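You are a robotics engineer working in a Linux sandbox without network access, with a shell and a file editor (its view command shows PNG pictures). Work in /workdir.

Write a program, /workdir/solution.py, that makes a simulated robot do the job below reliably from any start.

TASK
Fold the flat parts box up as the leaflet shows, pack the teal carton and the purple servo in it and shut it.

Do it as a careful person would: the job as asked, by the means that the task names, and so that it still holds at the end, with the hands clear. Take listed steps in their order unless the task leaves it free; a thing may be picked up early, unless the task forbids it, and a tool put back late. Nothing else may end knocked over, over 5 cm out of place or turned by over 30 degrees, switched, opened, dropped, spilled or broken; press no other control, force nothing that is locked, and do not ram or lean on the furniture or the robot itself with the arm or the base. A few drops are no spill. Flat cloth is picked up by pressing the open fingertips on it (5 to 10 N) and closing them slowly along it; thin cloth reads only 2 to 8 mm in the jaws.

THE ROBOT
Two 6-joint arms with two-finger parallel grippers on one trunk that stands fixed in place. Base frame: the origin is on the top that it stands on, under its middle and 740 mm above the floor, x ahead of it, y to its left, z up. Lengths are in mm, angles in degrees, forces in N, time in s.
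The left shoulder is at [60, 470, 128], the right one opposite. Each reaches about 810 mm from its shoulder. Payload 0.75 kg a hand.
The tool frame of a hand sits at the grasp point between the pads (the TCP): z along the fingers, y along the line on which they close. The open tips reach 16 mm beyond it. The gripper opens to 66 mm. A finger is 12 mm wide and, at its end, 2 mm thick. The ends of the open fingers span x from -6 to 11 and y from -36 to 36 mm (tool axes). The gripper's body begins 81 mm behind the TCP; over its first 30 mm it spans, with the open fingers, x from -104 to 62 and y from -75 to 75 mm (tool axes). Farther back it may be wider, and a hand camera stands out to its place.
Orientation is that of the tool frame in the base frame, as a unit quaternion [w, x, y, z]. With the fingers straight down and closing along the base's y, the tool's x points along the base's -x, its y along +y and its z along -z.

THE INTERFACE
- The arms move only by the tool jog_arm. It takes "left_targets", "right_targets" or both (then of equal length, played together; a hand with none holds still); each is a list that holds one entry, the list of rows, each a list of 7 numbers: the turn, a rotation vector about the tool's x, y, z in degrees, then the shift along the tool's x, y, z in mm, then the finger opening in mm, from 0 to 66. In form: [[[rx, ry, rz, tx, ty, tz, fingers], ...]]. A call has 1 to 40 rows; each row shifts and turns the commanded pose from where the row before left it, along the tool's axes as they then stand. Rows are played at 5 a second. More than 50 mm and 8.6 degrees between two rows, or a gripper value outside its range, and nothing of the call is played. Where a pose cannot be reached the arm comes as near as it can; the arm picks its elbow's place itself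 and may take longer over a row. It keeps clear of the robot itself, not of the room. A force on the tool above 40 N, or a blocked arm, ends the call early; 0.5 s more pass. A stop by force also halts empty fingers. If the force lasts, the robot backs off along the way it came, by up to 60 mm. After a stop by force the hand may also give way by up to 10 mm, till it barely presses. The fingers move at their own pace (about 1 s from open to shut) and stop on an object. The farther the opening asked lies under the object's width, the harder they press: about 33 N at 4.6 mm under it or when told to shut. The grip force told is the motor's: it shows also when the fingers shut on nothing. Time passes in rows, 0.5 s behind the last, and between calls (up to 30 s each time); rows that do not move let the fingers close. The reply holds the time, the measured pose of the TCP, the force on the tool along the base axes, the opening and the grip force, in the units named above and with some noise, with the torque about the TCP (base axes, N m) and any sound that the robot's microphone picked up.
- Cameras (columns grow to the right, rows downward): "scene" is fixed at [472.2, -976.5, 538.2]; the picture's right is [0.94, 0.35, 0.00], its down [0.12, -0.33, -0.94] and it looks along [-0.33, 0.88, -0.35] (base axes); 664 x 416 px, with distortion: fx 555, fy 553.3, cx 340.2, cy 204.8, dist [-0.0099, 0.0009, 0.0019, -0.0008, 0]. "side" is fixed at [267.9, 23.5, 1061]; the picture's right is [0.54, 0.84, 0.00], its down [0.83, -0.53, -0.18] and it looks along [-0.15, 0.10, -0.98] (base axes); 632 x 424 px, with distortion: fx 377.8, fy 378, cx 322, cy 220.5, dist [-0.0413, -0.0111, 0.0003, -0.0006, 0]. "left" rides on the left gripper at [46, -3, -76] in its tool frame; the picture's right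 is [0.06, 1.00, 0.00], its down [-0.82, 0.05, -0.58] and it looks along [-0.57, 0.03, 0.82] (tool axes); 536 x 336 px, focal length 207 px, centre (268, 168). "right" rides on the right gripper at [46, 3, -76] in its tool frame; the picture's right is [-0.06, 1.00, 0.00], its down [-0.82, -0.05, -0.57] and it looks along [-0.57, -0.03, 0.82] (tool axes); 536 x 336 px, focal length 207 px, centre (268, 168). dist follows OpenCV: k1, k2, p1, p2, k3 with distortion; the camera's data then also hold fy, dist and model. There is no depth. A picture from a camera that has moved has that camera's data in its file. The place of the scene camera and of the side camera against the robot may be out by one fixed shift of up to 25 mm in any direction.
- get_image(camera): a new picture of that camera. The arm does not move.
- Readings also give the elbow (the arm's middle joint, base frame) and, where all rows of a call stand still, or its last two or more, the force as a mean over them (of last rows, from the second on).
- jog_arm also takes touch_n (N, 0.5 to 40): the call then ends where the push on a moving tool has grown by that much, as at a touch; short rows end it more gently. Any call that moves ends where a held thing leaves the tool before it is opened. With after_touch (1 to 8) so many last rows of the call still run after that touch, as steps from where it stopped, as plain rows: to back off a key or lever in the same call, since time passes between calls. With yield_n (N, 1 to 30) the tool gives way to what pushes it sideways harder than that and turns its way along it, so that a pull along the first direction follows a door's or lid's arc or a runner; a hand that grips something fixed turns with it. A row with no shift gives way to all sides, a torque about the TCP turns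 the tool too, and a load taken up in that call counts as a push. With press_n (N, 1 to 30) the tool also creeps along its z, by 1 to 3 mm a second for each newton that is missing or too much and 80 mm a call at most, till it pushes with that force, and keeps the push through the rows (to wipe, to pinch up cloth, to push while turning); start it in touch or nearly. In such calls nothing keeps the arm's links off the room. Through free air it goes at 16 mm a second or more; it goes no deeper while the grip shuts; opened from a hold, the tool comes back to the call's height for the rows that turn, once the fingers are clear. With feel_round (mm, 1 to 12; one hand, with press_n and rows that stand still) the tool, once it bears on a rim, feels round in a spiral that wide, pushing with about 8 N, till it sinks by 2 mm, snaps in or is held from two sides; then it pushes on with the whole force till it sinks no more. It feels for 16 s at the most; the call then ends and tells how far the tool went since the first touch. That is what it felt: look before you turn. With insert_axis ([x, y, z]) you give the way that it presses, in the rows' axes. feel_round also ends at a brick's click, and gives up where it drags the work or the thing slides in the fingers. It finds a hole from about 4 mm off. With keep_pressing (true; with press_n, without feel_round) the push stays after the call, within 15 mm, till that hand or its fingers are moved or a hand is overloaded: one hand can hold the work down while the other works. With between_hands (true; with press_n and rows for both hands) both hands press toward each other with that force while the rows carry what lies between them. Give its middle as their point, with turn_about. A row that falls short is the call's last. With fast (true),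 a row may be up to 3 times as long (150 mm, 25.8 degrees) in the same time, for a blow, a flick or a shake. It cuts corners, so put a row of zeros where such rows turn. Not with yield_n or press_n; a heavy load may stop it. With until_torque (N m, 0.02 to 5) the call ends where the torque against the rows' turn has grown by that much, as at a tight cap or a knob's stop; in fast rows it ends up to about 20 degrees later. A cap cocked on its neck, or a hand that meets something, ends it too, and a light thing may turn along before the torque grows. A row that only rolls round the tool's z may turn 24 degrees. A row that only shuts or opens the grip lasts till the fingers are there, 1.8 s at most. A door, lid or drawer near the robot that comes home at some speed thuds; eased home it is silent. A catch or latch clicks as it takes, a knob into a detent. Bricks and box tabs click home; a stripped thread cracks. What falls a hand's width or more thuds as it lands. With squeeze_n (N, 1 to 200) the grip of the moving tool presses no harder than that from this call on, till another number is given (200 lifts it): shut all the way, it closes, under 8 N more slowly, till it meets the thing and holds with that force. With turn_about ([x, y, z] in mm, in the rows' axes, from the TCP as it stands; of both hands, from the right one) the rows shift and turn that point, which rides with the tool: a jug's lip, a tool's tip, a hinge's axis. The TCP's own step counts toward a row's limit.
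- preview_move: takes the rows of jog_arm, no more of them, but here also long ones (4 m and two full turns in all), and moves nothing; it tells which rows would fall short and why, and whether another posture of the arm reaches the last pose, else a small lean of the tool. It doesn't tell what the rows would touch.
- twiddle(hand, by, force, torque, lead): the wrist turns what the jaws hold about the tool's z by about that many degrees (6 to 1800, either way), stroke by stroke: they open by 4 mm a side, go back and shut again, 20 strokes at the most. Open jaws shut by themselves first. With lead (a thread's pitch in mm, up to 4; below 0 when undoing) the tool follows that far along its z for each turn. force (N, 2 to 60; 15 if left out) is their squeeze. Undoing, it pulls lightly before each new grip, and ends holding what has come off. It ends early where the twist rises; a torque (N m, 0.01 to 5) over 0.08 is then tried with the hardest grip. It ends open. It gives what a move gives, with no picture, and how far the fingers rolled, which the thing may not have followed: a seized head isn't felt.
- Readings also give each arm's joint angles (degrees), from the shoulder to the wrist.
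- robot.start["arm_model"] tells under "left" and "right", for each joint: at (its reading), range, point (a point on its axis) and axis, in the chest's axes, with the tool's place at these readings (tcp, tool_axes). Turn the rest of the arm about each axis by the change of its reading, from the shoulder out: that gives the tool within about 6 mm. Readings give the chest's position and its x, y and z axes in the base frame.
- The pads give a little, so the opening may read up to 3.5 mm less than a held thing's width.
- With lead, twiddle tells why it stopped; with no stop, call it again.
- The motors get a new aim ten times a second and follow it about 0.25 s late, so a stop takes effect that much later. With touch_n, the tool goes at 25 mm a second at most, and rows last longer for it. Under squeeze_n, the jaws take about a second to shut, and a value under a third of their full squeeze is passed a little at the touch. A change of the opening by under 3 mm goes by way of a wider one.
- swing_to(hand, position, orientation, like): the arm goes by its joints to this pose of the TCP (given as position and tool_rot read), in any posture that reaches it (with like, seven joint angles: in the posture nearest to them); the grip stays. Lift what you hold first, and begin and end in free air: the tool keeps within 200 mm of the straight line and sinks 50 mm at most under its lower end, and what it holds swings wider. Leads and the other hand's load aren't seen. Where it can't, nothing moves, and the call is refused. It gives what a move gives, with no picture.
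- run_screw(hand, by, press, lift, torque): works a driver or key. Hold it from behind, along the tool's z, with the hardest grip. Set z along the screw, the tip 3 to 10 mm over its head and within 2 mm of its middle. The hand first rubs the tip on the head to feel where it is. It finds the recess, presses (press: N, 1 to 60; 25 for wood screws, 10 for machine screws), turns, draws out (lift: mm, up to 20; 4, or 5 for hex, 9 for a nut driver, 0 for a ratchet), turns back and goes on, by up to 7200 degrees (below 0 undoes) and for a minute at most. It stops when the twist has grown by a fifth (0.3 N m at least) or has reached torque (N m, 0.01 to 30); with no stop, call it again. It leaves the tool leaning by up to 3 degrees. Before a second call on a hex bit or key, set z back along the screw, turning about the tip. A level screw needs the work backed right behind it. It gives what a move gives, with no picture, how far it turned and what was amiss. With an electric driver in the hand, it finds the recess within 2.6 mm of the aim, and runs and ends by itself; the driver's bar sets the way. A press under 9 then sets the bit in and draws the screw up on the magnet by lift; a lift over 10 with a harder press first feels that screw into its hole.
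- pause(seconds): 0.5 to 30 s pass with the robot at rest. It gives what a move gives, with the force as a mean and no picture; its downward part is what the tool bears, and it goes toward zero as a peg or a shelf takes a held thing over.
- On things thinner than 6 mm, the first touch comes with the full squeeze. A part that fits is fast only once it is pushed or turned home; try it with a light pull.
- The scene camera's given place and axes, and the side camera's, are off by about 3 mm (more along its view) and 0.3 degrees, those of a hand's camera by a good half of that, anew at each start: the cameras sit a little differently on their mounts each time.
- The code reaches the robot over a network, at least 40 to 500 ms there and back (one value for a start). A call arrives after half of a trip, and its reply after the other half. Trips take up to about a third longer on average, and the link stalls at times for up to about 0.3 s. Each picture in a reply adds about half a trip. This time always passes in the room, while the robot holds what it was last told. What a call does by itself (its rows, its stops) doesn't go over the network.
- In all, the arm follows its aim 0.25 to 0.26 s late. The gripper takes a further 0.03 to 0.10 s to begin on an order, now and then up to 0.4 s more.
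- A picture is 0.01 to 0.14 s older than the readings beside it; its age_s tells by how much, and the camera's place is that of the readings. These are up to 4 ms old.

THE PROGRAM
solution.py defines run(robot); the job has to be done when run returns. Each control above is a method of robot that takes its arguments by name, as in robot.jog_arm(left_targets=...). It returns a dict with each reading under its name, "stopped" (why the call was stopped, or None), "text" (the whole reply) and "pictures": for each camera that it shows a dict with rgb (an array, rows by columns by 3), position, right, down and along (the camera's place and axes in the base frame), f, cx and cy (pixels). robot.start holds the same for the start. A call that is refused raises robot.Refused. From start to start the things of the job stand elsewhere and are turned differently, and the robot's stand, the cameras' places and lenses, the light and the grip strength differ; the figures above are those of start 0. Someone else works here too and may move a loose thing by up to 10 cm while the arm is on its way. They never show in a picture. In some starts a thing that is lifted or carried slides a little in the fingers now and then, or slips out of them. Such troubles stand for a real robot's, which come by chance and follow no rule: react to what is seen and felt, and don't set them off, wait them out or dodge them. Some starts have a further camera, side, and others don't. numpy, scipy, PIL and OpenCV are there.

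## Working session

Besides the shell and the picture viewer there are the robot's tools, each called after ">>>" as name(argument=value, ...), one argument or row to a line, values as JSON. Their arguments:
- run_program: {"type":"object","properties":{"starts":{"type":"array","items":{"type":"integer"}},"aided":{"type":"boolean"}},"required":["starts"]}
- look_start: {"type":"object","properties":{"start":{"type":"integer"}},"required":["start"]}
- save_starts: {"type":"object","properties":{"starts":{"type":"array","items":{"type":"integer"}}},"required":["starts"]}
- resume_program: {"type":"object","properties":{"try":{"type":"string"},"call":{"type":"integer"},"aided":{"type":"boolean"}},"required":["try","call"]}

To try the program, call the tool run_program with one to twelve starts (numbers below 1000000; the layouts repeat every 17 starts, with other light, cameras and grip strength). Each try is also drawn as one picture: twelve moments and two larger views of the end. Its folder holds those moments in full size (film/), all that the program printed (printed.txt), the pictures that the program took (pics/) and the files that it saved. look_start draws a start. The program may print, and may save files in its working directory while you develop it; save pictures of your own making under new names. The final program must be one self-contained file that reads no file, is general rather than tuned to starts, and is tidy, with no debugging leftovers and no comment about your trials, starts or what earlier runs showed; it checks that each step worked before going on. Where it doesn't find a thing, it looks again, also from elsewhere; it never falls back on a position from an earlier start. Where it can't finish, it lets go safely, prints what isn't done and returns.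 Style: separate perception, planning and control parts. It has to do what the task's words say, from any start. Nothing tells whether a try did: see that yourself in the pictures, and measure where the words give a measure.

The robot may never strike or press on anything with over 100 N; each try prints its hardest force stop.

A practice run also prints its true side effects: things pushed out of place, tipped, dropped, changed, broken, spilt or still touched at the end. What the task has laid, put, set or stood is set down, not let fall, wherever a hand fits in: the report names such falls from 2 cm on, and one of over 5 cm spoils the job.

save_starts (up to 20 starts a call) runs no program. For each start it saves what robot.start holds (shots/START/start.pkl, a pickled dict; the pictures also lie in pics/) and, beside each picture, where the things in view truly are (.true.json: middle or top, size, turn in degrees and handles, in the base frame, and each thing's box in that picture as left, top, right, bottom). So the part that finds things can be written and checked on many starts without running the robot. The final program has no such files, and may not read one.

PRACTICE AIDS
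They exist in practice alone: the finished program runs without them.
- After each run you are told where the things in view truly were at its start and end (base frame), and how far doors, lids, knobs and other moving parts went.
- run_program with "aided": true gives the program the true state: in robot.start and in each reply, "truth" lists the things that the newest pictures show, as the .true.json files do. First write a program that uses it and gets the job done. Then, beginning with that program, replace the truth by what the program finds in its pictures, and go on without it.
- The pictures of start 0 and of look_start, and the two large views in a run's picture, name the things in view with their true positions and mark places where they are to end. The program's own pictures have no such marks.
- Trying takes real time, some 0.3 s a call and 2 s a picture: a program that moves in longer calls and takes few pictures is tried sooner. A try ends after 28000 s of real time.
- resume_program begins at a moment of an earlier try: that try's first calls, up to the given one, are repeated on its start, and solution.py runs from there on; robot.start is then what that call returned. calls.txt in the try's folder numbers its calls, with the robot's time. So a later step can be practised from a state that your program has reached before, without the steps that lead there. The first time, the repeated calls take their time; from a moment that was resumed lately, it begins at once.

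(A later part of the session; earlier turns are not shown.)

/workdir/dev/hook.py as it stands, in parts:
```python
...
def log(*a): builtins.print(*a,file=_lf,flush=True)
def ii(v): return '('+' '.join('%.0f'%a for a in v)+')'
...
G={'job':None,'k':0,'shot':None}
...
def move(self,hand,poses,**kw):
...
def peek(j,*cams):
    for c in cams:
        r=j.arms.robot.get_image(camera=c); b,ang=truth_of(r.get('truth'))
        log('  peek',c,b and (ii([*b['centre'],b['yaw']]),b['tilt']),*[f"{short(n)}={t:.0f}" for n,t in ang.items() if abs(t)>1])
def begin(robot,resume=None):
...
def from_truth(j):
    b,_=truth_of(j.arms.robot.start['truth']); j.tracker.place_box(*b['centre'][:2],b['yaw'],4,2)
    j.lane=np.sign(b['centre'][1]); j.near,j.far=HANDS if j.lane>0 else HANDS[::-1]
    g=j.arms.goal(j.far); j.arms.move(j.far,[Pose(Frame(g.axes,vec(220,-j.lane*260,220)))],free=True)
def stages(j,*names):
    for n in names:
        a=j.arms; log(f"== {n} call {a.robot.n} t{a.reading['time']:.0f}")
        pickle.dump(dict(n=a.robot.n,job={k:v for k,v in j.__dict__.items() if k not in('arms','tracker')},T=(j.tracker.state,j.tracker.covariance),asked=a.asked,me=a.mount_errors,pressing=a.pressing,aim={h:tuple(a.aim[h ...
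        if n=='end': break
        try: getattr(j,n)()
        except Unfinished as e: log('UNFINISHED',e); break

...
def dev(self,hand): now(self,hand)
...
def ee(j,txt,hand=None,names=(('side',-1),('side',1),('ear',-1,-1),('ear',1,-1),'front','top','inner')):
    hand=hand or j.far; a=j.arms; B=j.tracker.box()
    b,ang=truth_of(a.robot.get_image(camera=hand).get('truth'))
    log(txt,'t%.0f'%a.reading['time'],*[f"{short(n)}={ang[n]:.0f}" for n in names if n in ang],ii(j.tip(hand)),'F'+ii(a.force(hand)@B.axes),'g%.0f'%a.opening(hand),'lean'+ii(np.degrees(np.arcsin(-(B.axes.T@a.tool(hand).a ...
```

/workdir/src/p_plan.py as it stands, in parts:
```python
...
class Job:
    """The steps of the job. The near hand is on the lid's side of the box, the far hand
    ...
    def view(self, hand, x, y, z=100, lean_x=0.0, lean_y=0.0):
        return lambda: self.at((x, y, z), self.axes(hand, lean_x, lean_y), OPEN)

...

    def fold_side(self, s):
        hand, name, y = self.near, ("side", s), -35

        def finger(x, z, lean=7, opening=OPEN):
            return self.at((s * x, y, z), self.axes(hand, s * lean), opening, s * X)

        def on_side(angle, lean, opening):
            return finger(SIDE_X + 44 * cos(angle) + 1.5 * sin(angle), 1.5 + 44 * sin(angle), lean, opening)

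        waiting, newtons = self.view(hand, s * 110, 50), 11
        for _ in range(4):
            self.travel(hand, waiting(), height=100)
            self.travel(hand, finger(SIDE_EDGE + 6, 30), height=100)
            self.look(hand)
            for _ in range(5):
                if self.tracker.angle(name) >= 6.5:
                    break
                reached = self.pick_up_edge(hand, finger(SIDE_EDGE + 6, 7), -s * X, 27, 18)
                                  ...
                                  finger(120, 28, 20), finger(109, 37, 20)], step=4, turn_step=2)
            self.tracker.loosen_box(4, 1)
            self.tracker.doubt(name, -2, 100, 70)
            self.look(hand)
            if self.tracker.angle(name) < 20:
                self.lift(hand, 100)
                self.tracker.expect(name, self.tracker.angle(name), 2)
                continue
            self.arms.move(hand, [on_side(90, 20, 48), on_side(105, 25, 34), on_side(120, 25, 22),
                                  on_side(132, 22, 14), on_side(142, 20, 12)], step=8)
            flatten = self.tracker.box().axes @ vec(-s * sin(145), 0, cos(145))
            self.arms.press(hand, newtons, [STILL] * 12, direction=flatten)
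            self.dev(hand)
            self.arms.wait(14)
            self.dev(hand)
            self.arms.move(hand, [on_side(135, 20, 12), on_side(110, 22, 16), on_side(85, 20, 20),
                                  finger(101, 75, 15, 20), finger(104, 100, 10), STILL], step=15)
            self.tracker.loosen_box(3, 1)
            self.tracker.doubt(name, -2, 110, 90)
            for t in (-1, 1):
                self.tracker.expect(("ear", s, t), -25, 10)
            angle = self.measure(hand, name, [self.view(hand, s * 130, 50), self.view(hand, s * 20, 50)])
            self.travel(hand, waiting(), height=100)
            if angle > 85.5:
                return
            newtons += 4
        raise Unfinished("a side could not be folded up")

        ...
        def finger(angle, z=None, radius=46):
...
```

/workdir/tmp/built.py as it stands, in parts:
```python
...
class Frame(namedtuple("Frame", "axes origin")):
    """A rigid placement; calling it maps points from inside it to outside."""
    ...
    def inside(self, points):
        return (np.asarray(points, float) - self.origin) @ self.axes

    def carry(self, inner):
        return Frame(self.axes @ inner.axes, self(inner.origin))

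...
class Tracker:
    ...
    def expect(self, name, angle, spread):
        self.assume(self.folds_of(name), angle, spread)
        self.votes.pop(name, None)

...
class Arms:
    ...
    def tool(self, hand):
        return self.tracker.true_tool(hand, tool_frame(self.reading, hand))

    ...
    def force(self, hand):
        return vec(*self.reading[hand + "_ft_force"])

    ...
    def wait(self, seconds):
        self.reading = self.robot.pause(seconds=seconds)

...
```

```bash
cd /workdir; cat src/c_tracker.py dev/hook.py dev/lib.py dev/L dev/ov.py
```

```text
# ======================================================================================
# Perception
# ======================================================================================


CORNER = (8.0, 33.5)  # tool x and y of the fingertip corner that the hand camera sees


class Shot:
    """One picture of a hand camera, with the readings that belong to it."""

    def __init__(self, hand, picture, reading, mount_errors):
        self.hand = hand
        self.rgb = np.ascontiguousarray(picture["rgb"])
        self.focal, self.centre = picture["f"], vec(picture["cx"], picture["cy"])
        self.tool = tool_frame(reading, hand)
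        axes = np.column_stack([picture[key] for key in ("right", "down", "along")])
        self.mount = self.tool.relative(Frame(axes, vec(*picture["position"])))
        error = self.mount_error(reading[hand + "_gripper_width"])
        if error is not None:
            mount_errors.append(error)
        if mount_errors:
            self.mount = Frame(self.mount.axes, self.mount.origin + np.median(mount_errors, 0))
        logs = np.log(self.rgb.astype(np.float32) + 8)
        self.free = self.clear_of_fingers(reading[hand + "_gripper_width"])
        red, blue = self.rgb[..., 0].astype(float), self.rgb[..., 2]
        dark = (red < 75) & (red < 1.5 * blue + 10)
        robot = cv2.dilate(cv2.morphologyEx(dark.astype(np.uint8), cv2.MORPH_OPEN,
                                            np.ones((7, 7))), np.ones((3, 3)))
        warm = (red > 1.15 * blue + 5) & self.free
        # Channels: brightness, greyness, usable, card-coloured.
        self.layers = np.dstack([logs[..., 1], logs[..., 2] - logs[..., 1],
                                 self.free & (robot == 0), warm]).astype(np.float32)

    def project(self, points):
        """Pixels of points given in the camera's frame."""
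        return points[..., :2] / np.maximum(points[..., 2:], 1.0) * self.focal + self.centre

    def mount_error(self, opening):
        """How far the camera sits from its given place, told by the open fingers' corners."""
        if opening < OPEN - 1.5:
            return None
        rows, sums = [], []
        for side in (-1, 1):
            corner = vec(CORNER[0], side * CORNER[1], TIP)
            left, top = np.rint(self.project(self.mount.inside(corner))).astype(int) - 18
            patch = cv2.resize(self.rgb[top:top + 36, left:left + 36, 0], None, fx=4, fy=4)
            finger, ground = np.percentile(patch, [10, 70])
            if np.percentile(patch[:12], 5) < 0.75 * ground or ground < 2 * finger:
                return None
            down, across = np.nonzero(patch < (finger + ground) / 2)
            apex = np.argmin(down + 0.7 * side * across)
            pixel = vec(left + (across[apex] + 0.5) / 4, top + (down[apex] + 0.5) / 4)
            ray = self.mount.axes @ unit([*((pixel - self.centre) / self.focal), 1])
            rows.append(np.eye(3) - np.outer(ray, ray))
            sums.append(rows[-1] @ (corner - self.mount.origin))
        error = np.linalg.lstsq(np.vstack(rows), np.concatenate(sums), rcond=None)[0]
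        fits = norm(np.vstack(rows) @ error - np.concatenate(sums)) < 1.0
        return error if fits and norm(error) < 9 else None

    def clear_of_fingers(self, opening):
        mask = np.ones(self.rgb.shape[:2], np.uint8)
        outline = [(8, -1, 17), (8, 5, 17), (17, 32, -35), (17, 150, -35), (-20, 150, -68),
                   (-20, -1, -68), (-8, -1, 17)]
        for side in (-1, 1):
            corners = np.array(outline, float) + [0, opening / 2, 0]
            pixels = self.project(self.mount.inside(corners * [1, side, 1]))
            cv2.fillPoly(mask, [np.rint(pixels).astype(np.int32)], 0)
        return mask > 0

    def sample(self, image, pixels):
        grid = np.clip(pixels - 0.5, -99, 999).astype(np.float32).reshape(len(pixels), -1, 2)
        values = cv2.remap(image, grid, None, cv2.INTER_LINEAR)
        return values.reshape(pixels.shape[:-1] + image.shape[2:])


Match = namedtuple("Match", "pieces pixels normals scale offsets strength usable")


class Tracker:
    """Kalman filter over the box's pose, its fold angles and each hand's pose error.

    It is corrected by matching the model's creases and cut edges to a picture.
    """

    BOX = np.arange(6)  # x, y, z, pitch, roll, yaw
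    ERROR = {"left": np.arange(6, 12), "right": np.arange(12, 18)}
    FOLDS = 18

    def __init__(self):
        self.state = np.zeros(self.FOLDS + len(NAMES))
        spread = [0.05] * 6 + [6, 6, 6, 2.5, 2.5, 3] * 2 + [0.05] * len(NAMES)
        self.covariance = np.diag(np.square(spread))
        self.votes, self.margins = {}, {}
        self.random = np.random.default_rng(0)

    # ---- what is believed

    def box(self, state=None):
        x, y, z, pitch, roll, yaw = (self.state if state is None else state)[self.BOX]
        return Frame(turn(yaw * Z) @ turn([pitch, roll, 0]), vec(x, y, z))

    def angle(self, name):
        return self.state[self.FOLDS + NAMES.index(name)]

    def panel(self, name):
        """The frame that maps flat-blank coordinates of a panel into the box frame."""
        return panel_frames(self.state[self.FOLDS:])[name]

    def true_tool(self, hand, read, state=None):
        error = (self.state if state is None else state)[self.ERROR[hand]]
        return Frame(turn(error[3:]) @ read.axes, read.origin + error[:3])

    def read_tool(self, hand, true):
        error = self.state[self.ERROR[hand]]
        return Frame(turn(error[3:]).T @ true.axes, true.origin - error[:3])

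    def camera(self, shot, state=None):
        return self.true_tool(shot.hand, shot.tool, state).carry(shot.mount)

    # ---- what the robot's own actions change

    def assume(self, index, value, spread):
        self.state[index] = value
        self.covariance[index, :] = self.covariance[:, index] = 0
        self.covariance[index, index] = np.square(spread)

    def folds_of(self, name):
        """The state's entries for a fold; the two creases of the wall's top go together."""
        return [self.FOLDS + NAMES.index(each) for each in (("top", "inner") if name == "top" else [name])]

    def expect(self, name, angle, spread):
        self.assume(self.folds_of(name), angle, spread)
        self.votes.pop(name, None)

    def doubt(self, name, low, high, likely):
        """A fold has been worked on: its angle is open until the pictures agree on one."""
        angles = np.arange(low, high + 0.1, 1.5)
        self.expect(name, likely, 0.05)
        self.votes[name] = (angles, -np.abs(angles - likely) / 60)

    def place_box(self, x, y, yaw, spread, yaw_spread):
        self.assume([0, 1, 5], (x, y, yaw), (spread, spread, yaw_spread))

    def loosen(self, index, spread):
        self.covariance[index, index] += np.square(spread)

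    def loosen_box(self, spread, yaw_spread):
        self.loosen([0, 1, 5], (spread, spread, yaw_spread))

    def loosen_hand(self, hand, shift, turned):
        """A hand's error wanders about zero as the hand moves."""
        index, usual = self.ERROR[hand], np.repeat([7.0, 2.8], 3)
        change = np.repeat([2 + 0.008 * shift + 0.02 * turned, 0.5 + 0.012 * turned], 3)
        kept = np.sqrt(1 - np.minimum(change / usual, 0.9) ** 2)
        self.state[index] *= kept
        self.covariance[index, :] *= kept[:, None]
        self.covariance[:, index] *= kept
        self.loosen(index, usual * np.sqrt(1 - kept ** 2))

    # ---- matching

    def lines(self, shot, state, pieces):
        """The chosen edge pieces in the box frame, and the camera there."""
        frames = panel_frames(state[self.FOLDS:])
        camera = self.box(state).relative(self.camera(shot, state))
        panel = EDGES.panel[pieces]
        axes = np.array([frame.axes for frame in frames.values()])[panel]
        origins = np.array([frame.origin for frame in frames.values()])[panel]
        middle, span, outward = (np.einsum("nij,nj->ni", axes, column[pieces])
                                 for column in EDGES[:3])
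        middle += origins
        sight, face = camera.origin - middle, axes[:, :, 2]
        on_face = EDGES.crease[pieces] | ((sight * outward).sum(1) < 0)
        middle += face * (np.sign((sight * face).sum(1)) * on_face * BOARD / 2)[:, None]
        return middle, span, outward, camera, frames

    def match(self, shot, state, pieces, reach):
        """How much the picture looks like each piece, at offsets across it (in pixels)."""
        middle, span, outward, camera, frames = self.lines(shot, state, pieces)
        pixels = shot.project(camera.inside(middle))
        along = shot.project(camera.inside(middle + span / 2)) - shot.project(
            camera.inside(middle - span / 2))
        length = np.linalg.norm(along, axis=1)
        normals = along[:, ::-1] * [1, -1] / (length[:, None] + 1e-9)
        gain = ((shot.project(camera.inside(middle + outward)) - pixels) * normals).sum(1)
        normals *= np.where(gain < 0, -1, 1)[:, None]
        depth = camera.inside(middle)[:, 2]
        size = vec(*shot.rgb.shape[1::-1])
        keep = (depth > 30) & (length > 2) & (np.abs(pixels - size / 2) < size / 2 + reach).all(1)
        keep[keep] = ~hidden_by_panels(middle[keep], camera.origin, frames)
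        if not keep.any():
            return None
        pieces, pixels, normals, along = pieces[keep], pixels[keep], normals[keep], along[keep]
        scale = shot.focal / depth[keep]

        offsets = np.arange(-reach - 7, reach + 7.1, 0.5)
        taps = np.linspace(-0.45, 0.45, 7)
        values = shot.sample(shot.layers, pixels[:, None, None]
                             + normals[:, None, None] * offsets[:, None, None]
                             + along[:, None, None] * taps[:, None])
        usable = minimum_filter1d(values[..., 2].min(2), 11, axis=1) > 0.5
        light, grey, _, warm = np.moveaxis(values.mean(2), -1, 0)

        def derivative(profile, width, order):
            centred = profile - profile.mean(1, keepdims=True)
            return gaussian_filter1d(centred, 2 * width, 1, order, truncate=5) * (2 * width) ** order

        thin, wide = derivative(light, 1.1, 2), derivative(light, 2.2, 2)
        step = np.abs(derivative(light, 1.2, 1))
        close = (scale > 1.2)[:, None]
        groove = np.where(close, wide, derivative(light, 1.4, 2)) - 0.35 * step
        lying = ((middle[keep, 2] < 5) & (np.abs(outward[keep, 2]) < 0.2))[:, None]
        folded = (np.abs(state[self.FOLDS + EDGES.panel[pieces]]) > 20)[:, None]
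        crease = np.where(folded, np.maximum(groove / 0.025, step / 0.05), groove / 0.012)
        flat_cut = np.maximum(-derivative(grey, 1.2, 1) / 0.015, (thin - 0.35 * step) / 0.04)
        raised_cut = np.maximum(np.where(close, wide, thin) / 0.06, step / 0.09)
        strength = np.where(EDGES.crease[pieces, None], crease,
                            np.where(lying, flat_cut, raised_cut))
        on_card = np.maximum(np.roll(warm, 8, 1), np.roll(warm, -8, 1)) > 0.5
        strength = np.tanh(strength).clip(0) * on_card * usable
        return Match(pieces, pixels, normals, scale, offsets, strength, usable)

    def jacobian(self, shot, state, found, index):
        def across(trial):
            middle, _, _, camera, _ = self.lines(shot, trial, found.pieces)
            return (shot.project(camera.inside(middle)) * found.normals).sum(1)

        here, steps = across(state), np.eye(len(state))[index] * 0.01
        return np.column_stack([(across(state + step) - here) / 0.01 for step in steps]).clip(-40, 40)

    def search_pose(self, shot, state, pieces):
        """Cross-entropy search over the box's and the hand's pose, coarse to fine."""
        index = np.r_[self.BOX, self.ERROR[shot.hand]]
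        prior = self.covariance[np.ix_(index, index)]
        information = np.linalg.inv(prior)
        state = state.copy()
        for reach, share in ((32, 1.5), (20, 0.4), (10, 0.08), (5, 0.01)):
            found = self.match(shot, state, pieces, reach)
            if found is None:
                break
            jacobian = self.jacobian(shot, state, found, index)
            expected = np.median(np.sqrt(((jacobian @ prior) * jacobian).sum(1) * share))
            mean, spread = np.zeros(len(index)), prior * share
            rows = np.arange(len(jacobian))
            evidence = found.strength - 0.15 * found.usable
            for k in range(7):
                width = max(0.5, min(expected / 3, reach / 7) * 0.75 ** k)
                smooth = gaussian_filter1d(evidence, 2 * width, 1) * np.sqrt(width + 0.5)
                trials = mean + self.random.standard_normal((1200, len(index))) @ np.linalg.cholesky(spread).T
                trials[0] = mean
                columns = np.rint((trials @ jacobian.T - found.offsets[0]) * 2).astype(int)
                away = trials + (state - self.state)[index]
                scores = smooth[rows, columns.clip(0, len(found.offsets) - 1)].sum(1)
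                scores -= 0.25 * ((away @ information) * away).sum(1)
                best = trials[np.argsort(-scores)[:60]]
                mean, spread = best.mean(0), np.cov(best.T) * 1.3 + prior * 1e-5
            state[index] += mean
        return state

    @staticmethod
    def peaks(found, slack=0.0):
        """For each piece: the offset and strength of its best match nearby, and if it shows."""
        tolerance = (1.0 + 1.2 * found.scale + slack)[:, None]
        weighted = found.strength * np.exp(-0.5 * (found.offsets / tolerance) ** 2)
        columns = weighted.argmax(1)
        return found.offsets[columns], weighted.max(1), found.usable[:, len(found.offsets) // 2]

    def evidence(self, shot, state, pieces, known=None):
        """Points for the pieces that show and against those that should. Pieces that fall
        on a line which the `known` ones already explain count for nothing."""
        found = self.match(shot, state, pieces, 4)
        if found is None:
            return 0.0, 0
        _, strength, shows = self.peaks(found)
        if known is not None:
            gap = found.pixels[:, None] - known.pixels
            shows = shows & ~((np.abs((gap * known.normals).sum(2)) < 2 + known.scale)
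                              & (np.linalg.norm(gap, axis=2) < 9 * known.scale)
                              & (np.abs(found.normals @ known.normals.T) > 0.95)).any(1)
        return float((strength - 0.42)[shows].sum()), int(shows.sum())

    def pieces_of(self, names):
        """Which pieces move when these panels turn."""
        moving = np.zeros(len(EDGES.panel), bool)
        for name in names:
            members = family(name)
            moving |= np.isin(EDGES.panel, members) & ~(EDGES.crease & (EDGES.panel == members[0]))
        return moving

    def fold_evidence(self, shot, name, angles):
        """How well a panel's edges match the picture at each of these fold angles."""
        open_children = [other for other in self.votes if NAMES.index(other) in family(name)[1:]]
        pieces = np.flatnonzero(self.pieces_of([name]) & ~self.pieces_of(open_children))
        known = self.match(shot, self.state, np.flatnonzero(~self.pieces_of(self.votes)), 4)
        trial, scores = self.state.copy(), []
        for angle in angles:
            trial[self.folds_of(name)] = angle
            scores.append(self.evidence(shot, trial, pieces, known)[0])
        return np.array(scores)

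    def vote(self, shot):
        """Add a picture's say on the doubted folds, and close those that it makes clear."""
        for name in [name for name in NAMES if name in self.votes]:
            angles, votes = self.votes[name]
            votes += self.fold_evidence(shot, name, angles)
            best = angles[np.argmax(gaussian_filter1d(votes, 1.0))]
            self.state[self.folds_of(name)] = best
            rival = votes[np.abs(angles - best) > 10].max(initial=0.0)
            self.margins[name] = votes.max() - max(rival, 0.0)
            if self.margins[name] > 4:
                self.expect(name, best, 2)

    def refine(self, shot, state, pieces):
        """Iterated Kalman correction from the pieces that match; the filter stays as it is."""
        covariance = self.covariance
        index = np.r_[self.BOX, self.ERROR[shot.hand], self.FOLDS + 1:len(state)]
        for slack in (1.0, 0.0):
            found = self.match(shot, state, pieces, 6)
            if found is None:
                break
            offsets, strength, _ = self.peaks(found, slack)
            good = strength > 0.35
            if good.sum() < 6:
                break
            jacobian = np.zeros((good.sum(), len(state)))
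            jacobian[:, index] = self.jacobian(shot, state, found, index)[good]
            noise = np.diag(((0.8 + 1.2 * found.scale[good]) / strength[good]) ** 2)
            cross = self.covariance @ jacobian.T
            gain = np.linalg.solve(jacobian @ cross + noise, cross.T).T
            state = self.state + gain @ (offsets[good] + jacobian @ (state - self.state))
            covariance = self.covariance - gain @ cross.T
        return state, (covariance + covariance.T) / 2

    def fit(self, shot):
        """The best explanation of a picture: its score, pieces in view, state and covariance."""
        pieces = np.flatnonzero(~self.pieces_of(self.votes))
        state, covariance = self.refine(shot, self.search_pose(shot, self.state, pieces), pieces)
        return (*self.evidence(shot, state, pieces), state, covariance)

    def correct(self, shot):
        """Take in a picture; tells whether the box was recognised in it."""
        best, before = None, self.covariance.copy()
        for spread in (1.0, 6.0, 18.0):
            self.loosen_box(spread, spread / 5)
            result = self.fit(shot)
            best = result if best is None or result[0] > best[0] + 2 else best
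            if best[0] > 0.25 * best[1] and best[1] >= 20:
                break
        score, count, state, covariance = best
        self.quality, self.covariance = (score, count), before
        if count < 15 or score < 0.12 * count:
            return False
        self.state, self.covariance = state, covariance
        self.vote(shot)
        return True
exec(open('/workdir/dev/lib.py').read())
import builtins,copy
_lf=open('log.txt','a')
def log(*a): builtins.print(*a,file=_lf,flush=True)
def ii(v): return '('+' '.join('%.0f'%a for a in v)+')'
class Counter:
    def __init__(s,r,n=0): s.r=r; s.n=n; s.last=None; s.Refused=r.Refused; s.start=r.start
    def __getattr__(s,k):
        f=getattr(s.r,k)
        def g(**kw):
            s.n+=1; s.last=f(**kw)
            if s.last.get('stopped'): log(f'   !{s.n}',s.last['stopped'][:60])
            for l in s.last['text'].split('\n'):
                if any(w in l.lower() for w in('sound','click','heard','thud')): log('   SOUND',l[:100],[k for k in s.last if not k.startswith(('left','right','chest'))])
            return s.last
        return g
G={'job':None,'k':0,'shot':None}
_move=Arms.move
def move(self,hand,poses,**kw):
    ok=_move(self,hand,poses,**kw); r=self.reading; j=G['job']
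    fr=sys._getframe(1)
    while fr.f_code.co_name in("press","follow"): fr=fr.f_back
    who=fr.f_code.co_name+str(fr.f_lineno)
    extra=[l[:110] for l in r['text'].split('\n') if not l.startswith(('time','left_','right_','chest','left joints','right joints','stopped in','stops so far'))]
    quiet=G.get('quiet') or fr.f_code.co_name in('travel','settle','lift','hold')+G.get('mute',())
    if not quiet or not ok or extra:
        B=j.tracker.box(); lag=(tool_frame(r,hand).origin-self.aim[hand].origin)@B.axes
        log(f"#{self.robot.n} {who} {'N' if hand==j.near else 'F'} {ii(j.tip(hand))} lag{ii(lag)} F{ii(self.force(hand)@B.axes)} g{self.opening(hand):.0f}", '' if ok else 'q'+ii(np.array(r[hand+'_joint angles'])[[0,1,3,4,5,6]]),(r['stopped'] or '')[:70],*extra)
    if not ok:
        G['fails']=G.get('fails',0)+1
        if G['fails']>G.get('maxfails',1): raise Unfinished('dev: too many failed moves')
    return ok
Arms.move=move
_shot=Arms.shot
def shot(self,hand):
    s=_shot(self,hand); G['k']+=1; r=self.robot.last; s.truth=r.get('truth'); s.k=G['k']
    pickle.dump(dict(cam=hand,pic=r['pictures'][hand],truth=s.truth,r={k:v for k,v in self.reading.items() if k not in('pictures','text')},prior=(self.tracker.state.copy(),self.tracker.covariance.copy()),votes=copy.deepcopy(self.tracker.votes),me=list(self.mount_errors[hand])),open(f"shot{G['k']:03d}.pkl",'wb'))
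    return s
Arms.shot=shot
_correct=Tracker.correct
def correct(self,s,*a,**k):
    opened=list(self.votes); ok=_correct(self,s,*a,**k); b,ang=truth_of(s.truth); st=self.state
    cv2.imwrite(f"ov{s.k:03d}.jpg",overlay(self,s))
    old=G.setdefault('ang',{}); txt=[]
    for n in NAMES[1:]:
        e=self.angle(n); t=ang.get(n)
        if t is None:
            if abs(e-old.get(n,0))>2.5: txt.append(f"{short(n)}~{e:.0f}"); old[n]=e
        elif abs(t-old.get(n,0))>2.5 or abs(t-e)>4 or n in opened:
            txt.append(f"{short(n)}={t:.0f}/{e:.0f}"+(f"[{self.margins.get(n,0):.0f}]" if n in opened else '')); old[n]=t
        if t is not None:
            G.setdefault('true',{})[n]=t
            if G.get('cheat') and n not in self.votes and abs(t-e)>6: self.assume([18+NAMES.index(n)],t,2)
    if not(G.get('quiet') and ok and not txt): log(f"  L{s.k}{s.hand[0]} {'' if ok else 'LOST'} {self.quality[0]:.0f}/{self.quality[1]} {ii(st[[0,1,5]])}",('T'+ii([*b['centre'][:2],b['yaw']])+(f" tilt{b['tilt']}" if b['tilt'] else '')) if b else '',*txt)
    return ok
Tracker.correct=correct
def peek(j,*cams):
    for c in cams:
        r=j.arms.robot.get_image(camera=c); b,ang=truth_of(r.get('truth'))
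        log('  peek',c,b and (ii([*b['centre'],b['yaw']]),b['tilt']),*[f"{short(n)}={t:.0f}" for n,t in ang.items() if abs(t)>1])
def begin(robot,resume=None):
    if resume:
        d=pickle.load(open(glob.glob('/workdir/runs/'+resume[0]+'*')[0]+f'/state_{resume[1]}.pkl','rb'))
        c=Counter(robot,d['n']); r=c.pause(seconds=.5); j=Job(c,r); j.__dict__.update(d['job'])
        j.tracker.state,j.tracker.covariance=d['T']; j.arms.asked=d['asked']; j.arms.mount_errors=d['me']; j.arms.pressing=d.get('pressing',{j.far:25})
        for h in HANDS: j.arms.aim[h]=Frame(*d['aim'][h])
    else:
        c=Counter(robot); j=Job(c,robot.start)
    G['job']=j; return j
def from_truth(j):
    b,_=truth_of(j.arms.robot.start['truth']); j.tracker.place_box(*b['centre'][:2],b['yaw'],4,2)
    j.lane=np.sign(b['centre'][1]); j.near,j.far=HANDS if j.lane>0 else HANDS[::-1]
    g=j.arms.goal(j.far); j.arms.move(j.far,[Pose(Frame(g.axes,vec(220,-j.lane*260,220)))],free=True)
def stages(j,*names):
    for n in names:
        a=j.arms; log(f"== {n} call {a.robot.n} t{a.reading['time']:.0f}")
        pickle.dump(dict(n=a.robot.n,job={k:v for k,v in j.__dict__.items() if k not in('arms','tracker')},T=(j.tracker.state,j.tracker.covariance),asked=a.asked,me=a.mount_errors,pressing=a.pressing,aim={h:tuple(a.aim[h]) for h in HANDS}),open(f'state_{n}.pkl','wb'))
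        if n=='end': break
        try: getattr(j,n)()
        except Unfinished as e: log('UNFINISHED',e); break

_measure=Job.measure
def measure(self,hand,name,*a,**k):
    e=_measure(self,hand,name,*a,**k); t=G.get('true',{}).get(name)
    if G.get('cheat') and t is not None and abs(t-e)>6:
        log('  CHEAT',short(name),round(e),t); self.tracker.expect(name,t,2); e=t
    return e
Job.measure=measure

def true_angle(j,name,cam='scene'):
    r=j.arms.robot.get_image(camera=cam); return truth_of(r.get('truth'))[1].get(name)

def dev(self,hand): now(self,hand)
Job.dev=dev

_pick=Job.pick_up_edge
def pick(self,*a,**k):
    r=_pick(self,*a,**k); log(f'  picked {r:.0f}'); return r
Job.pick_up_edge=pick

def resync(j):
    A={}; B=None
    for c in('scene','left','right'):
        b,ang=truth_of(j.arms.robot.get_image(camera=c).get('truth')); A.update(ang); B=b or B
    j.tracker.place_box(*B['centre'][:2],B['yaw'],3,1)
    for n,t in A.items(): j.tracker.assume([18+NAMES.index(n)],t,2)
    G['ang']=dict(A); G['nowang']=dict(A)
    log('  resync',ii([*B['centre'],B['yaw']]),*[f"{short(n)}={t:.0f}" for n,t in A.items() if abs(t)>1])
def now(j,cam='scene'):
    b,ang=truth_of(j.arms.robot.get_image(camera=cam).get('truth')); old=G.setdefault('nowang',{})
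    log('  now',b and 'T'+ii([*b['centre'],b['yaw'],b['tilt']]),*[f"{short(n)}={t:.0f}" for n,t in ang.items() if abs(t-old.get(n,0))>1.5]); old.update(ang)
    return b,ang
def reaim(j):
    for h in HANDS: j.arms.aim[h]=tool_frame(j.arms.reading,h)
def ee(j,txt,hand=None,names=(('side',-1),('side',1),('ear',-1,-1),('ear',1,-1),'front','top','inner')):
    hand=hand or j.far; a=j.arms; B=j.tracker.box()
    b,ang=truth_of(a.robot.get_image(camera=hand).get('truth'))
    log(txt,'t%.0f'%a.reading['time'],*[f"{short(n)}={ang[n]:.0f}" for n in names if n in ang],ii(j.tip(hand)),'F'+ii(a.force(hand)@B.axes),'g%.0f'%a.opening(hand),'lean'+ii(np.degrees(np.arcsin(-(B.axes.T@a.tool(hand).axes[:,2])[:2]))),b and 'T'+ii([*b['centre'],b['yaw'],b['tilt']]))
import glob,pickle,sys,time,os
os.environ['OPENBLAS_NUM_THREADS']='1'
exec(compile(''.join(open(f).read() for f in sorted(glob.glob('/workdir/src/[a-z]_*.py'))),'/workdir/tmp/built.py','exec'))
open('/workdir/tmp/built.py','w').write(''.join(open(f).read() for f in sorted(glob.glob('/workdir/src/[a-z]_*.py'))))
np.set_printoptions(precision=1,suppress=True,linewidth=200)
TN={'front wall':'front','wall top':'top','inner wall':'inner','back wall':'back','lid':'lid','lid flap':'flap'}
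for s_,w_ in((-1,'left'),(1,'right')):
    TN[w_+' side']=('side',s_); TN[w_+' lid wing']=('wing',s_); TN[w_+' front ear']=('ear',s_,-1); TN[w_+' back ear']=('ear',s_,1)
def short(n): return n if isinstance(n,str) else n[0][0]+''.join('+' if a>0 else '-' for a in n[1:])
def truth_of(tr):
    b=None; a={}
    for t in tr or []:
        n=t['name'].replace('flat parts box','').strip()
        if n=='': b=t
        elif n in TN: a[TN[n]]=t['now']
    return b,a
def overlay(T,shot,state=None,k=2):
    st=T.state if state is None else state
    im=cv2.resize(shot.rgb[...,::-1],None,fx=k,fy=k); f=T.match(shot,st,np.arange(len(EDGES.panel)),4)
    cs,_=cv2.findContours(cv2.resize((~shot.free).astype(np.uint8),None,fx=k,fy=k),cv2.RETR_LIST,cv2.CHAIN_APPROX_SIMPLE); cv2.drawContours(im,cs,-1,(255,128,0),1)
    if f:
        o,s,v=T.peaks(f)
        for p,a,b in zip(f.pixels,s,v):
            if b: cv2.circle(im,tuple((p*k).astype(int)),3,(0,200,0) if a>.42 else(0,0,255),-1)
    return im
def sheet(ims,cols=3,W=600,name='/workdir/tmp/m.png'):
    ims=[cv2.resize(a,(W,int(W*ims[0].shape[0]/ims[0].shape[1])),interpolation=cv2.INTER_AREA) for a in ims]
    while len(ims)%cols: ims.append(ims[0]*0)
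    cv2.imwrite(name,np.vstack([np.hstack(ims[i:i+cols]) for i in range(0,len(ims),cols)]))
#!/bin/bash
n=$(ls -d /workdir/runs/* | tail -1 | sed 's/.*runs\///; s/_.*//')
for r in /workdir/runs/${1:-$n}_*; do echo $r; sed 's/  */ /g; s/\[ /[/g' $r/log.txt | cut -c1-${W:-230}; tail -1 $r/calls.txt; done
import sys,glob,cv2,numpy as np
run=sorted(glob.glob('/workdir/runs/%s*'%sys.argv[1]))[-1]; cols=int(sys.argv[3]) if len(sys.argv)>3 else 3; W=int(sys.argv[4]) if len(sys.argv)>4 else 520
ims=[]
for k in sys.argv[2].split(','):
    f=f'{run}/ov{int(k):03d}.jpg' if k.isdigit() else sorted(glob.glob(f'{run}/film/*'))[int(k[1:])] if k[0]=='f' else sorted(glob.glob(f'{run}/pics/*{"scene" if k[0]=="s" else "side"}.png'))[int(k[1:])]
    a=cv2.resize(cv2.imread(f),(W,int(W*.627)),interpolation=cv2.INTER_AREA); cv2.putText(a,k,(5,20),0,.6,(0,255,255),2); ims.append(a)
while len(ims)%cols: ims.append(ims[0]*0)
cv2.imwrite('/workdir/tmp/m.png',np.vstack([np.hstack(ims[i:i+cols]) for i in range(0,len(ims),cols)]))
```

```bash
cd /workdir; python3 dev/ov.py 044 f11,f8,f4 3 520; ls start0/pics; ls runs | tail -5; ls runs/048*
```

```text
000_left.json
000_left.png
000_right.json
000_right.png
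000_scene.json
000_scene.png
000_side.json
000_side.png
046_start4
047_start12
047_start4
048_start12
048_start4
runs/048_start12:
calls.txt
film
film.png
log.txt
ov001.jpg
ov002.jpg
ov003.jpg
ov004.jpg
ov005.jpg
ov006.jpg
ov007.jpg
ov008.jpg
ov009.jpg
ov010.jpg
ov011.jpg
ov012.jpg
ov013.jpg
ov014.jpg
ov015.jpg
ov016.jpg
ov017.jpg
ov018.jpg
ov019.jpg
ov020.jpg
ov021.jpg
ov022.jpg
ov023.jpg
ov024.jpg
ov025.jpg
ov026.jpg
ov027.jpg
ov028.jpg
ov029.jpg
ov030.jpg
ov031.jpg
ov032.jpg
ov033.jpg
ov034.jpg
ov035.jpg
pics
printed.txt
shot001.pkl
shot002.pkl
shot003.pkl
shot004.pkl
shot005.pkl
shot006.pkl
shot007.pkl
shot008.pkl
shot009.pkl
shot010.pkl
shot011.pkl
shot012.pkl
shot013.pkl
shot014.pkl
shot015.pkl
shot016.pkl
shot017.pkl
shot018.pkl
shot019.pkl
shot020.pkl
shot021.pkl
shot022.pkl
shot023.pkl
shot024.pkl
shot025.pkl
shot026.pkl
shot027.pkl
shot028.pkl
shot029.pkl
shot030.pkl
shot031.pkl
shot032.pkl
shot033.pkl
shot034.pkl
shot035.pkl
solution.py
state_fold_sides.pkl
state_prepare.pkl

runs/048_start4:
calls.txt
film
film.png
log.txt
ov001.jpg
ov002.jpg
ov003.jpg
ov004.jpg
ov005.jpg
ov006.jpg
ov007.jpg
ov008.jpg
ov009.jpg
ov010.jpg
ov011.jpg
ov012.jpg
ov013.jpg
ov014.jpg
ov015.jpg
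ov016.jpg
ov017.jpg
ov018.jpg
pics
printed.txt
shot001.pkl
shot002.pkl
shot003.pkl
shot004.pkl
shot005.pkl
shot006.pkl
shot007.pkl
shot008.pkl
shot009.pkl
shot010.pkl
shot011.pkl
shot012.pkl
shot013.pkl
shot014.pkl
shot015.pkl
shot016.pkl
shot017.pkl
shot018.pkl
solution.py
state_fold_sides.pkl
state_prepare.pkl
```

View /workdir/tmp/m.png

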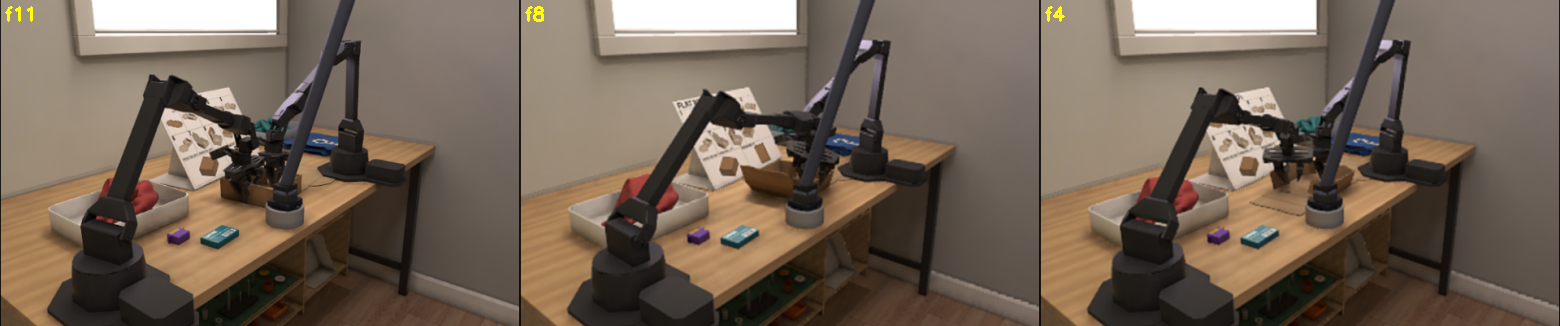

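View /workdir/shots/4/pics/000_side.png

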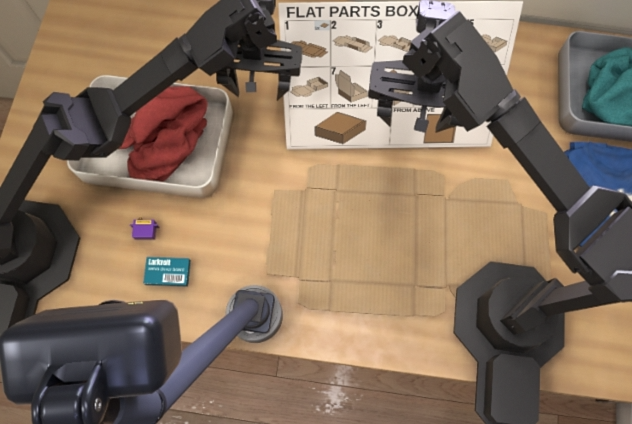

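```bash
cd /workdir; git init -q . 2>/dev/null; printf 'runs\nshots\npics\ntmp\nstart0\n__pycache__\n' > .gitignore; git add -A >/dev/null 2>&1; git -c user.name=a -c user.email=a@b commit -qm base 2>&1 | tail -1
python3 - <<'E'
import re
p='/workdir/src/p_plan.py'; s=open(p).read()
a=s.index("            self.arms.move(hand, [on_side(90, 20, 48)"); b=s.index("            self.arms.move(hand, [on_side(135, 20, 12)")
s=s[:a]+'''            self.arms.move(hand, [on_side(90, 20, 48), on_side(105, 24, 38), on_side(122, 24, 30)], step=8)
            self.swing(hand, name, s * X, peak)
            self.dev(hand)
            self.arms.wait(12)
'''+s[b:]
s=s.replace('''[on_side(135, 20, 12), on_side(110, 22, 16), on_side(85, 20, 20),
                                  finger(101, 75, 15, 20), finger(104, 100, 10), STILL]''','''[on_side(135, 22, 30), on_side(110, 22, 30), on_side(85, 20, 30),
                                  finger(101, 75, 15, 30), finger(104, 100, 10), STILL]''')
s=s.replace("waiting, newtons = self.view(hand, s * 110, 50), 11","waiting, peak = self.view(hand, s * 110, 50), 152")
s=s.replace('''            if angle > 85.5:
                return
            newtons += 4
''','''            if angle > 86.5:
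                return
            peak = min(165, peak + 1.5 * (91 - angle))
''')
s=s.replace('self.tracker.expect(("ear", s, t), -25, 10)','self.tracker.expect(("ear", s, t), -18, 10)')
s=s.replace('''    def fold_side(self, s):''','''    def swing(self, hand, name, towards, peak):
        """Push a panel on round its crease. The pad sticks to the card, so each short step
        sets out from where the fingertip really is."""
        panel, arms = PANELS[name], self.arms
        parent = self.tracker.box().carry(self.tracker.panel(panel.parent))

        def polar():
            tip = parent.inside(self.tracker.box()(self.tip(hand, towards)))
            out, up = tip @ panel.outward - panel.hinge, tip[2] - BOARD / 2
            return np.hypot(out, up), np.degrees(np.arctan2(up, out)) % 360

        def onward(angle):
            return parent.axes @ (Z * cos(angle) - panel.outward * sin(angle))

        radius, angle = polar()
        for _ in range(10):
            if angle > peak - 2:
                break
            step = min(8.0, radius * np.radians(peak - angle))
            lead = np.clip((arms.goal(hand).origin - arms.tool(hand).origin) @ onward(angle), 0, 22)
            goal = arms.tool(hand).origin + onward(angle + 5) * (lead + step)
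            done = arms.move(hand, [Pose(Frame(arms.goal(hand).axes, goal))], step=5)
            radius, angle = polar()
            log(f'   swing r{radius:.0f} a{angle:.0f} lead{lead:.0f}', ii(arms.force(hand) @ self.tracker.box().axes))
            if not done:
                break

    def fold_side(self, s):''')
open(p,'w').write(s)
E
cat > solution.py <<'E'
exec(open('/workdir/dev/hook.py').read())
def run(robot):
    G['cheat']=1; G['maxfails']=4; G['quiet']=1
    j=begin(robot); from_truth(j)
    Job.dev=lambda s,h:ee(s,'>',h,(('side',-1),('side',1),('ear',-1,-1),('ear',1,-1),'front','top','inner'))
    stages(j,'prepare','fold_sides','end'); peek(j,'scene')
E
```

```text
bash: line 171: git: command not found
```

>>> run_program(
  starts=[4,12],
  aided=true,
)

```text
start 4: the program ran to its end; ended at 105 s after 66 calls; force stops 5, the hardest at 50 N; side effects: post box is still touched; picture: runs/049_start4/film.png
truly, at the start (base frame, mm): flat parts box middle [182.0, -202.0, 2.0], turned -176.0 degrees; teal carton middle [59.0, 181.0, 8.0], turned -84.0 degrees; flat parts box inside top [182.0, -204.0, 3.0], turned -176.0 degrees; purple servo middle [138.0, 244.0, 10.0], turned -82.0 degrees; flat parts box left front ear middle [294.0, -86.0, 2.0], turned to -0.0 degrees (shut 90.0, open 0.0); red t-shirt middle [337.0, 247.0, 40.0]; flat parts box inner wall middle [169.0, -27.0, 2.0], turned to -0.0 degrees (shut 90.0, open 0.0); box leaflet middle [470.0, -198.0, 133.0], turned -81.0 degrees; flat parts box wall top middle [172.0, -59.0, 2.0], turned to -0.0 degrees (shut 90.0, open 0.0); white basket middle [325.0, 265.0, 30.0], turned -90.0 degrees; flat parts box front wall middle [174.0, -91.0, 2.0],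 turned to -0.0 degrees (shut 90.0, open 0.0); flat parts box left side middle [303.0, -193.0, 2.0], turned to 0.0 degrees (shut 90.0, open 0.0); flat parts box left back ear middle [310.0, -300.0, 2.0], turned to 0.0 degrees (shut 90.0, open 0.0); flat parts box back wall middle [191.0, -312.0, 2.0], turned to -0.0 degrees (shut 90.0, open 0.0); flat parts box left lid wing middle [308.0, -413.0, 2.0], turned to 0.0 degrees (shut 90.0, open 0.0); flat parts box lid middle [198.0, -418.0, 2.0], turned to 0.0 degrees (shut 90.0, open 0.0)
truly, at the end (base frame, mm): flat parts box middle [126.0, -210.0, 2.0], turned 179.0 degrees; teal carton middle [59.0, 181.0, 8.0], turned -84.0 degrees; flat parts box inside top [126.0, -212.0, 3.0], turned 179.0 degrees; purple servo middle [138.0, 244.0, 10.0], turned -82.0 degrees; flat parts box right side middle [6.0, -209.0, 2.0], turned to 0.1 degrees (shut 90.0, open 0.0); flat parts box right back ear middle [4.0, -316.0, 2.0], turned to 0.1 degrees (shut 90.0, open 0.0); flat parts box back wall middle [125.0, -321.0, 2.0], turned to 0.1 degrees (shut 90.0, open 0.0); flat parts box left side middle [214.0, -211.0, 31.0], turned to 96.3 degrees (shut 90.0, open 0.0); flat parts box right front ear middle [7.0, -101.0, 2.0], turned to 0.1 degrees (shut 90.0, open 0.0); flat parts box front wall middle [128.0, -99.0, 2.0], turned to 0.3 degrees (shut 90.0, open 0.0); flat parts box wall top middle [128.0, -67.0, 2.0], turned to 0.0 degrees (shut 90.0, open 0.0); flat parts box left front ear middle [237.0, -113.0, 33.0], turned to -44.9 degrees (shut 90.0, open 0.0); flat parts box left back ear middle [234.0, -311.0, 33.0], turned to -45.0 degrees (shut 90.0, open 0.0); flat parts box inner wall middle [129.0, -35.0,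 2.0], turned to -0.0 degrees (shut 90.0, open 0.0); flat parts box lid middle [123.0, -426.0, 2.0], turned to -0.1 degrees (shut 90.0, open 0.0); flat parts box right lid wing middle [14.0, -428.0, 2.0], turned to 0.2 degrees (shut 90.0, open 0.0)
truly, parts that move: flat parts box left front ear turns from 90 (shut) to 0 (open) degrees: -0 at the start, -78.9 to -0 on the way, -44.9 at the end; flat parts box inner wall turns from 90 (shut) to 0 (open) degrees: -0 at the start, -0 to -0 on the way, -0 at the end; flat parts box wall top turns from 90 (shut) to 0 (open) degrees: -0 at the start, -0 to -0 on the way, 0 at the end; flat parts box front wall turns from 90 (shut) to 0 (open) degrees: -0 at the start, -0 to 0.3 on the way, 0.3 at the end; flat parts box left side turns from 90 (shut) to 0 (open) degrees: 0 at the start, 0 to 161.4 on the way, 96.3 at the end; flat parts box left back ear turns from 90 (shut) to 0 (open) degrees: 0 at the start, -78.8 to 0.1 on the way, -45 at the end; flat parts box back wall turns from 90 (shut) to 0 (open) degrees: -0 at the start, -0.2 to 0.1 on the way, 0.1 at the end; flat parts box left lid wing turns from 90 (shut) to 0 (open) degrees: 0 at the start, 0 to 0.1 on the way, 0.1 at the end

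start 12: the program ran to its end; ended at 211 s after 111 calls; force stops 1, the hardest at 40 N; side effects: post box is still touched; picture: runs/049_start12/film.png
truly, at the start (base frame, mm): flat parts box middle [150.0, -128.0, 2.0], turned 172.0 degrees; teal carton middle [18.0, 239.0, 8.0], turned 15.0 degrees; flat parts box inside top [150.0, -130.0, 3.0], turned 172.0 degrees; purple servo middle [119.0, 213.0, 10.0], turned -28.0 degrees; red t-shirt middle [337.0, 247.0, 40.0]; flat parts box left side middle [270.0, -146.0, 2.0], turned to 0.0 degrees (shut 90.0, open 0.0); box leaflet middle [475.0, -232.0, 133.0], turned -89.0 degrees; flat parts box left front ear middle [285.0, -40.0, 2.0], turned to -0.0 degrees (shut 90.0, open 0.0); white basket middle [325.0, 265.0, 30.0], turned -90.0 degrees; flat parts box left back ear middle [254.0, -253.0, 2.0], turned to 0.0 degrees (shut 90.0, open 0.0); flat parts box front wall middle [167.0, -19.0, 2.0], turned to -0.0 degrees (shut 90.0, open 0.0); flat parts box wall top middle [171.0, 13.0, 2.0], turned to -0.0 degrees (shut 90.0, open 0.0); flat parts box inner wall middle [176.0, 45.0, 2.0], turned to -0.0 degrees (shut 90.0, open 0.0); flat parts box back wall middle [134.0, -238.0, 2.0], turned to -0.0 degrees (shut 90.0, open 0.0); flat parts box left lid wing middle [226.0, -362.0, 2.0], turned to 0.0 degrees (shut 90.0, open 0.0); flat parts box right side middle [31.0, -111.0, 2.0], turned to -0.0 degrees (shut 90.0, open 0.0)
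truly, at the end (base frame, mm): flat parts box middle [163.0, -227.0, 2.0], turned 177.0 degrees; teal carton middle [18.0, 239.0, 8.0], turned 15.0 degrees; flat parts box inside top [163.0, -228.0, 3.0], turned 177.0 degrees; purple servo middle [119.0, 213.0, 10.0], turned -28.0 degrees; flat parts box front wall middle [169.0, -116.0, 2.0], turned to 0.2 degrees (shut 90.0, open 0.0); flat parts box wall top middle [171.0, -84.0, 2.0], turned to -0.1 degrees (shut 90.0, open 0.0); flat parts box right back ear middle [50.0, -320.0, 33.0], turned to -45.1 degrees (shut 90.0, open 0.0); flat parts box inner wall middle [173.0, -52.0, 2.0], turned to -0.0 degrees (shut 90.0, open 0.0); flat parts box right side middle [76.0, -222.0, 30.0], turned to 96.8 degrees (shut 90.0, open 0.0); flat parts box right front ear middle [60.0, -122.0, 33.0], turned to -45.1 degrees (shut 90.0, open 0.0); flat parts box left front ear middle [278.0, -133.0, 32.0], turned to -44.4 degrees (shut 90.0, open 0.0); flat parts box left side middle [252.0, -231.0, 31.0], turned to 95.7 degrees (shut 90.0, open 0.0); flat parts box back wall middle [158.0, -337.0, 2.0], turned to 0.0 degrees (shut 90.0, open 0.0); flat parts box right lid wing middle [43.0, -440.0, 2.0], turned to 0.0 degrees (shut 90.0, open 0.0); flat parts box left back ear middle [267.0, -332.0, 32.0], turned to -44.4 degrees (shut 90.0, open 0.0); flat parts box lid middle [152.0, -443.0, 2.0], turned to -0.1 degrees (shut 90.0, open 0.0)
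truly, parts that move: flat parts box left side turns from 90 (shut) to 0 (open) degrees: 0 at the start, 0 to 161 on the way, 95.7 at the end; flat parts box left front ear turns from 90 (shut) to 0 (open) degrees: -0 at the start, -78.2 to -0 on the way, -44.4 at the end; flat parts box left back ear turns from 90 (shut) to 0 (open) degrees: 0 at the start, -78.1 to 0.2 on the way, -44.4 at the end; flat parts box front wall turns from 90 (shut) to 0 (open) degrees: -0 at the start, -0 to 0.4 on the way, 0.2 at the end; flat parts box wall top turns from 90 (shut) to 0 (open) degrees: -0 at the start, -0.1 to -0 on the way, -0.1 at the end; flat parts box inner wall turns from 90 (shut) to 0 (open) degrees: -0 at the start, -0 to -0 on the way, -0 at the end; flat parts box back wall turns from 90 (shut) to 0 (open) degrees: -0 at the start, -0.4 to 0.1 on the way, 0 at the end; flat parts box left lid wing turns from 90 (shut) to 0 (open) degrees: 0 at the start, 0 to 0.1 on the way, 0.1 at the end
```

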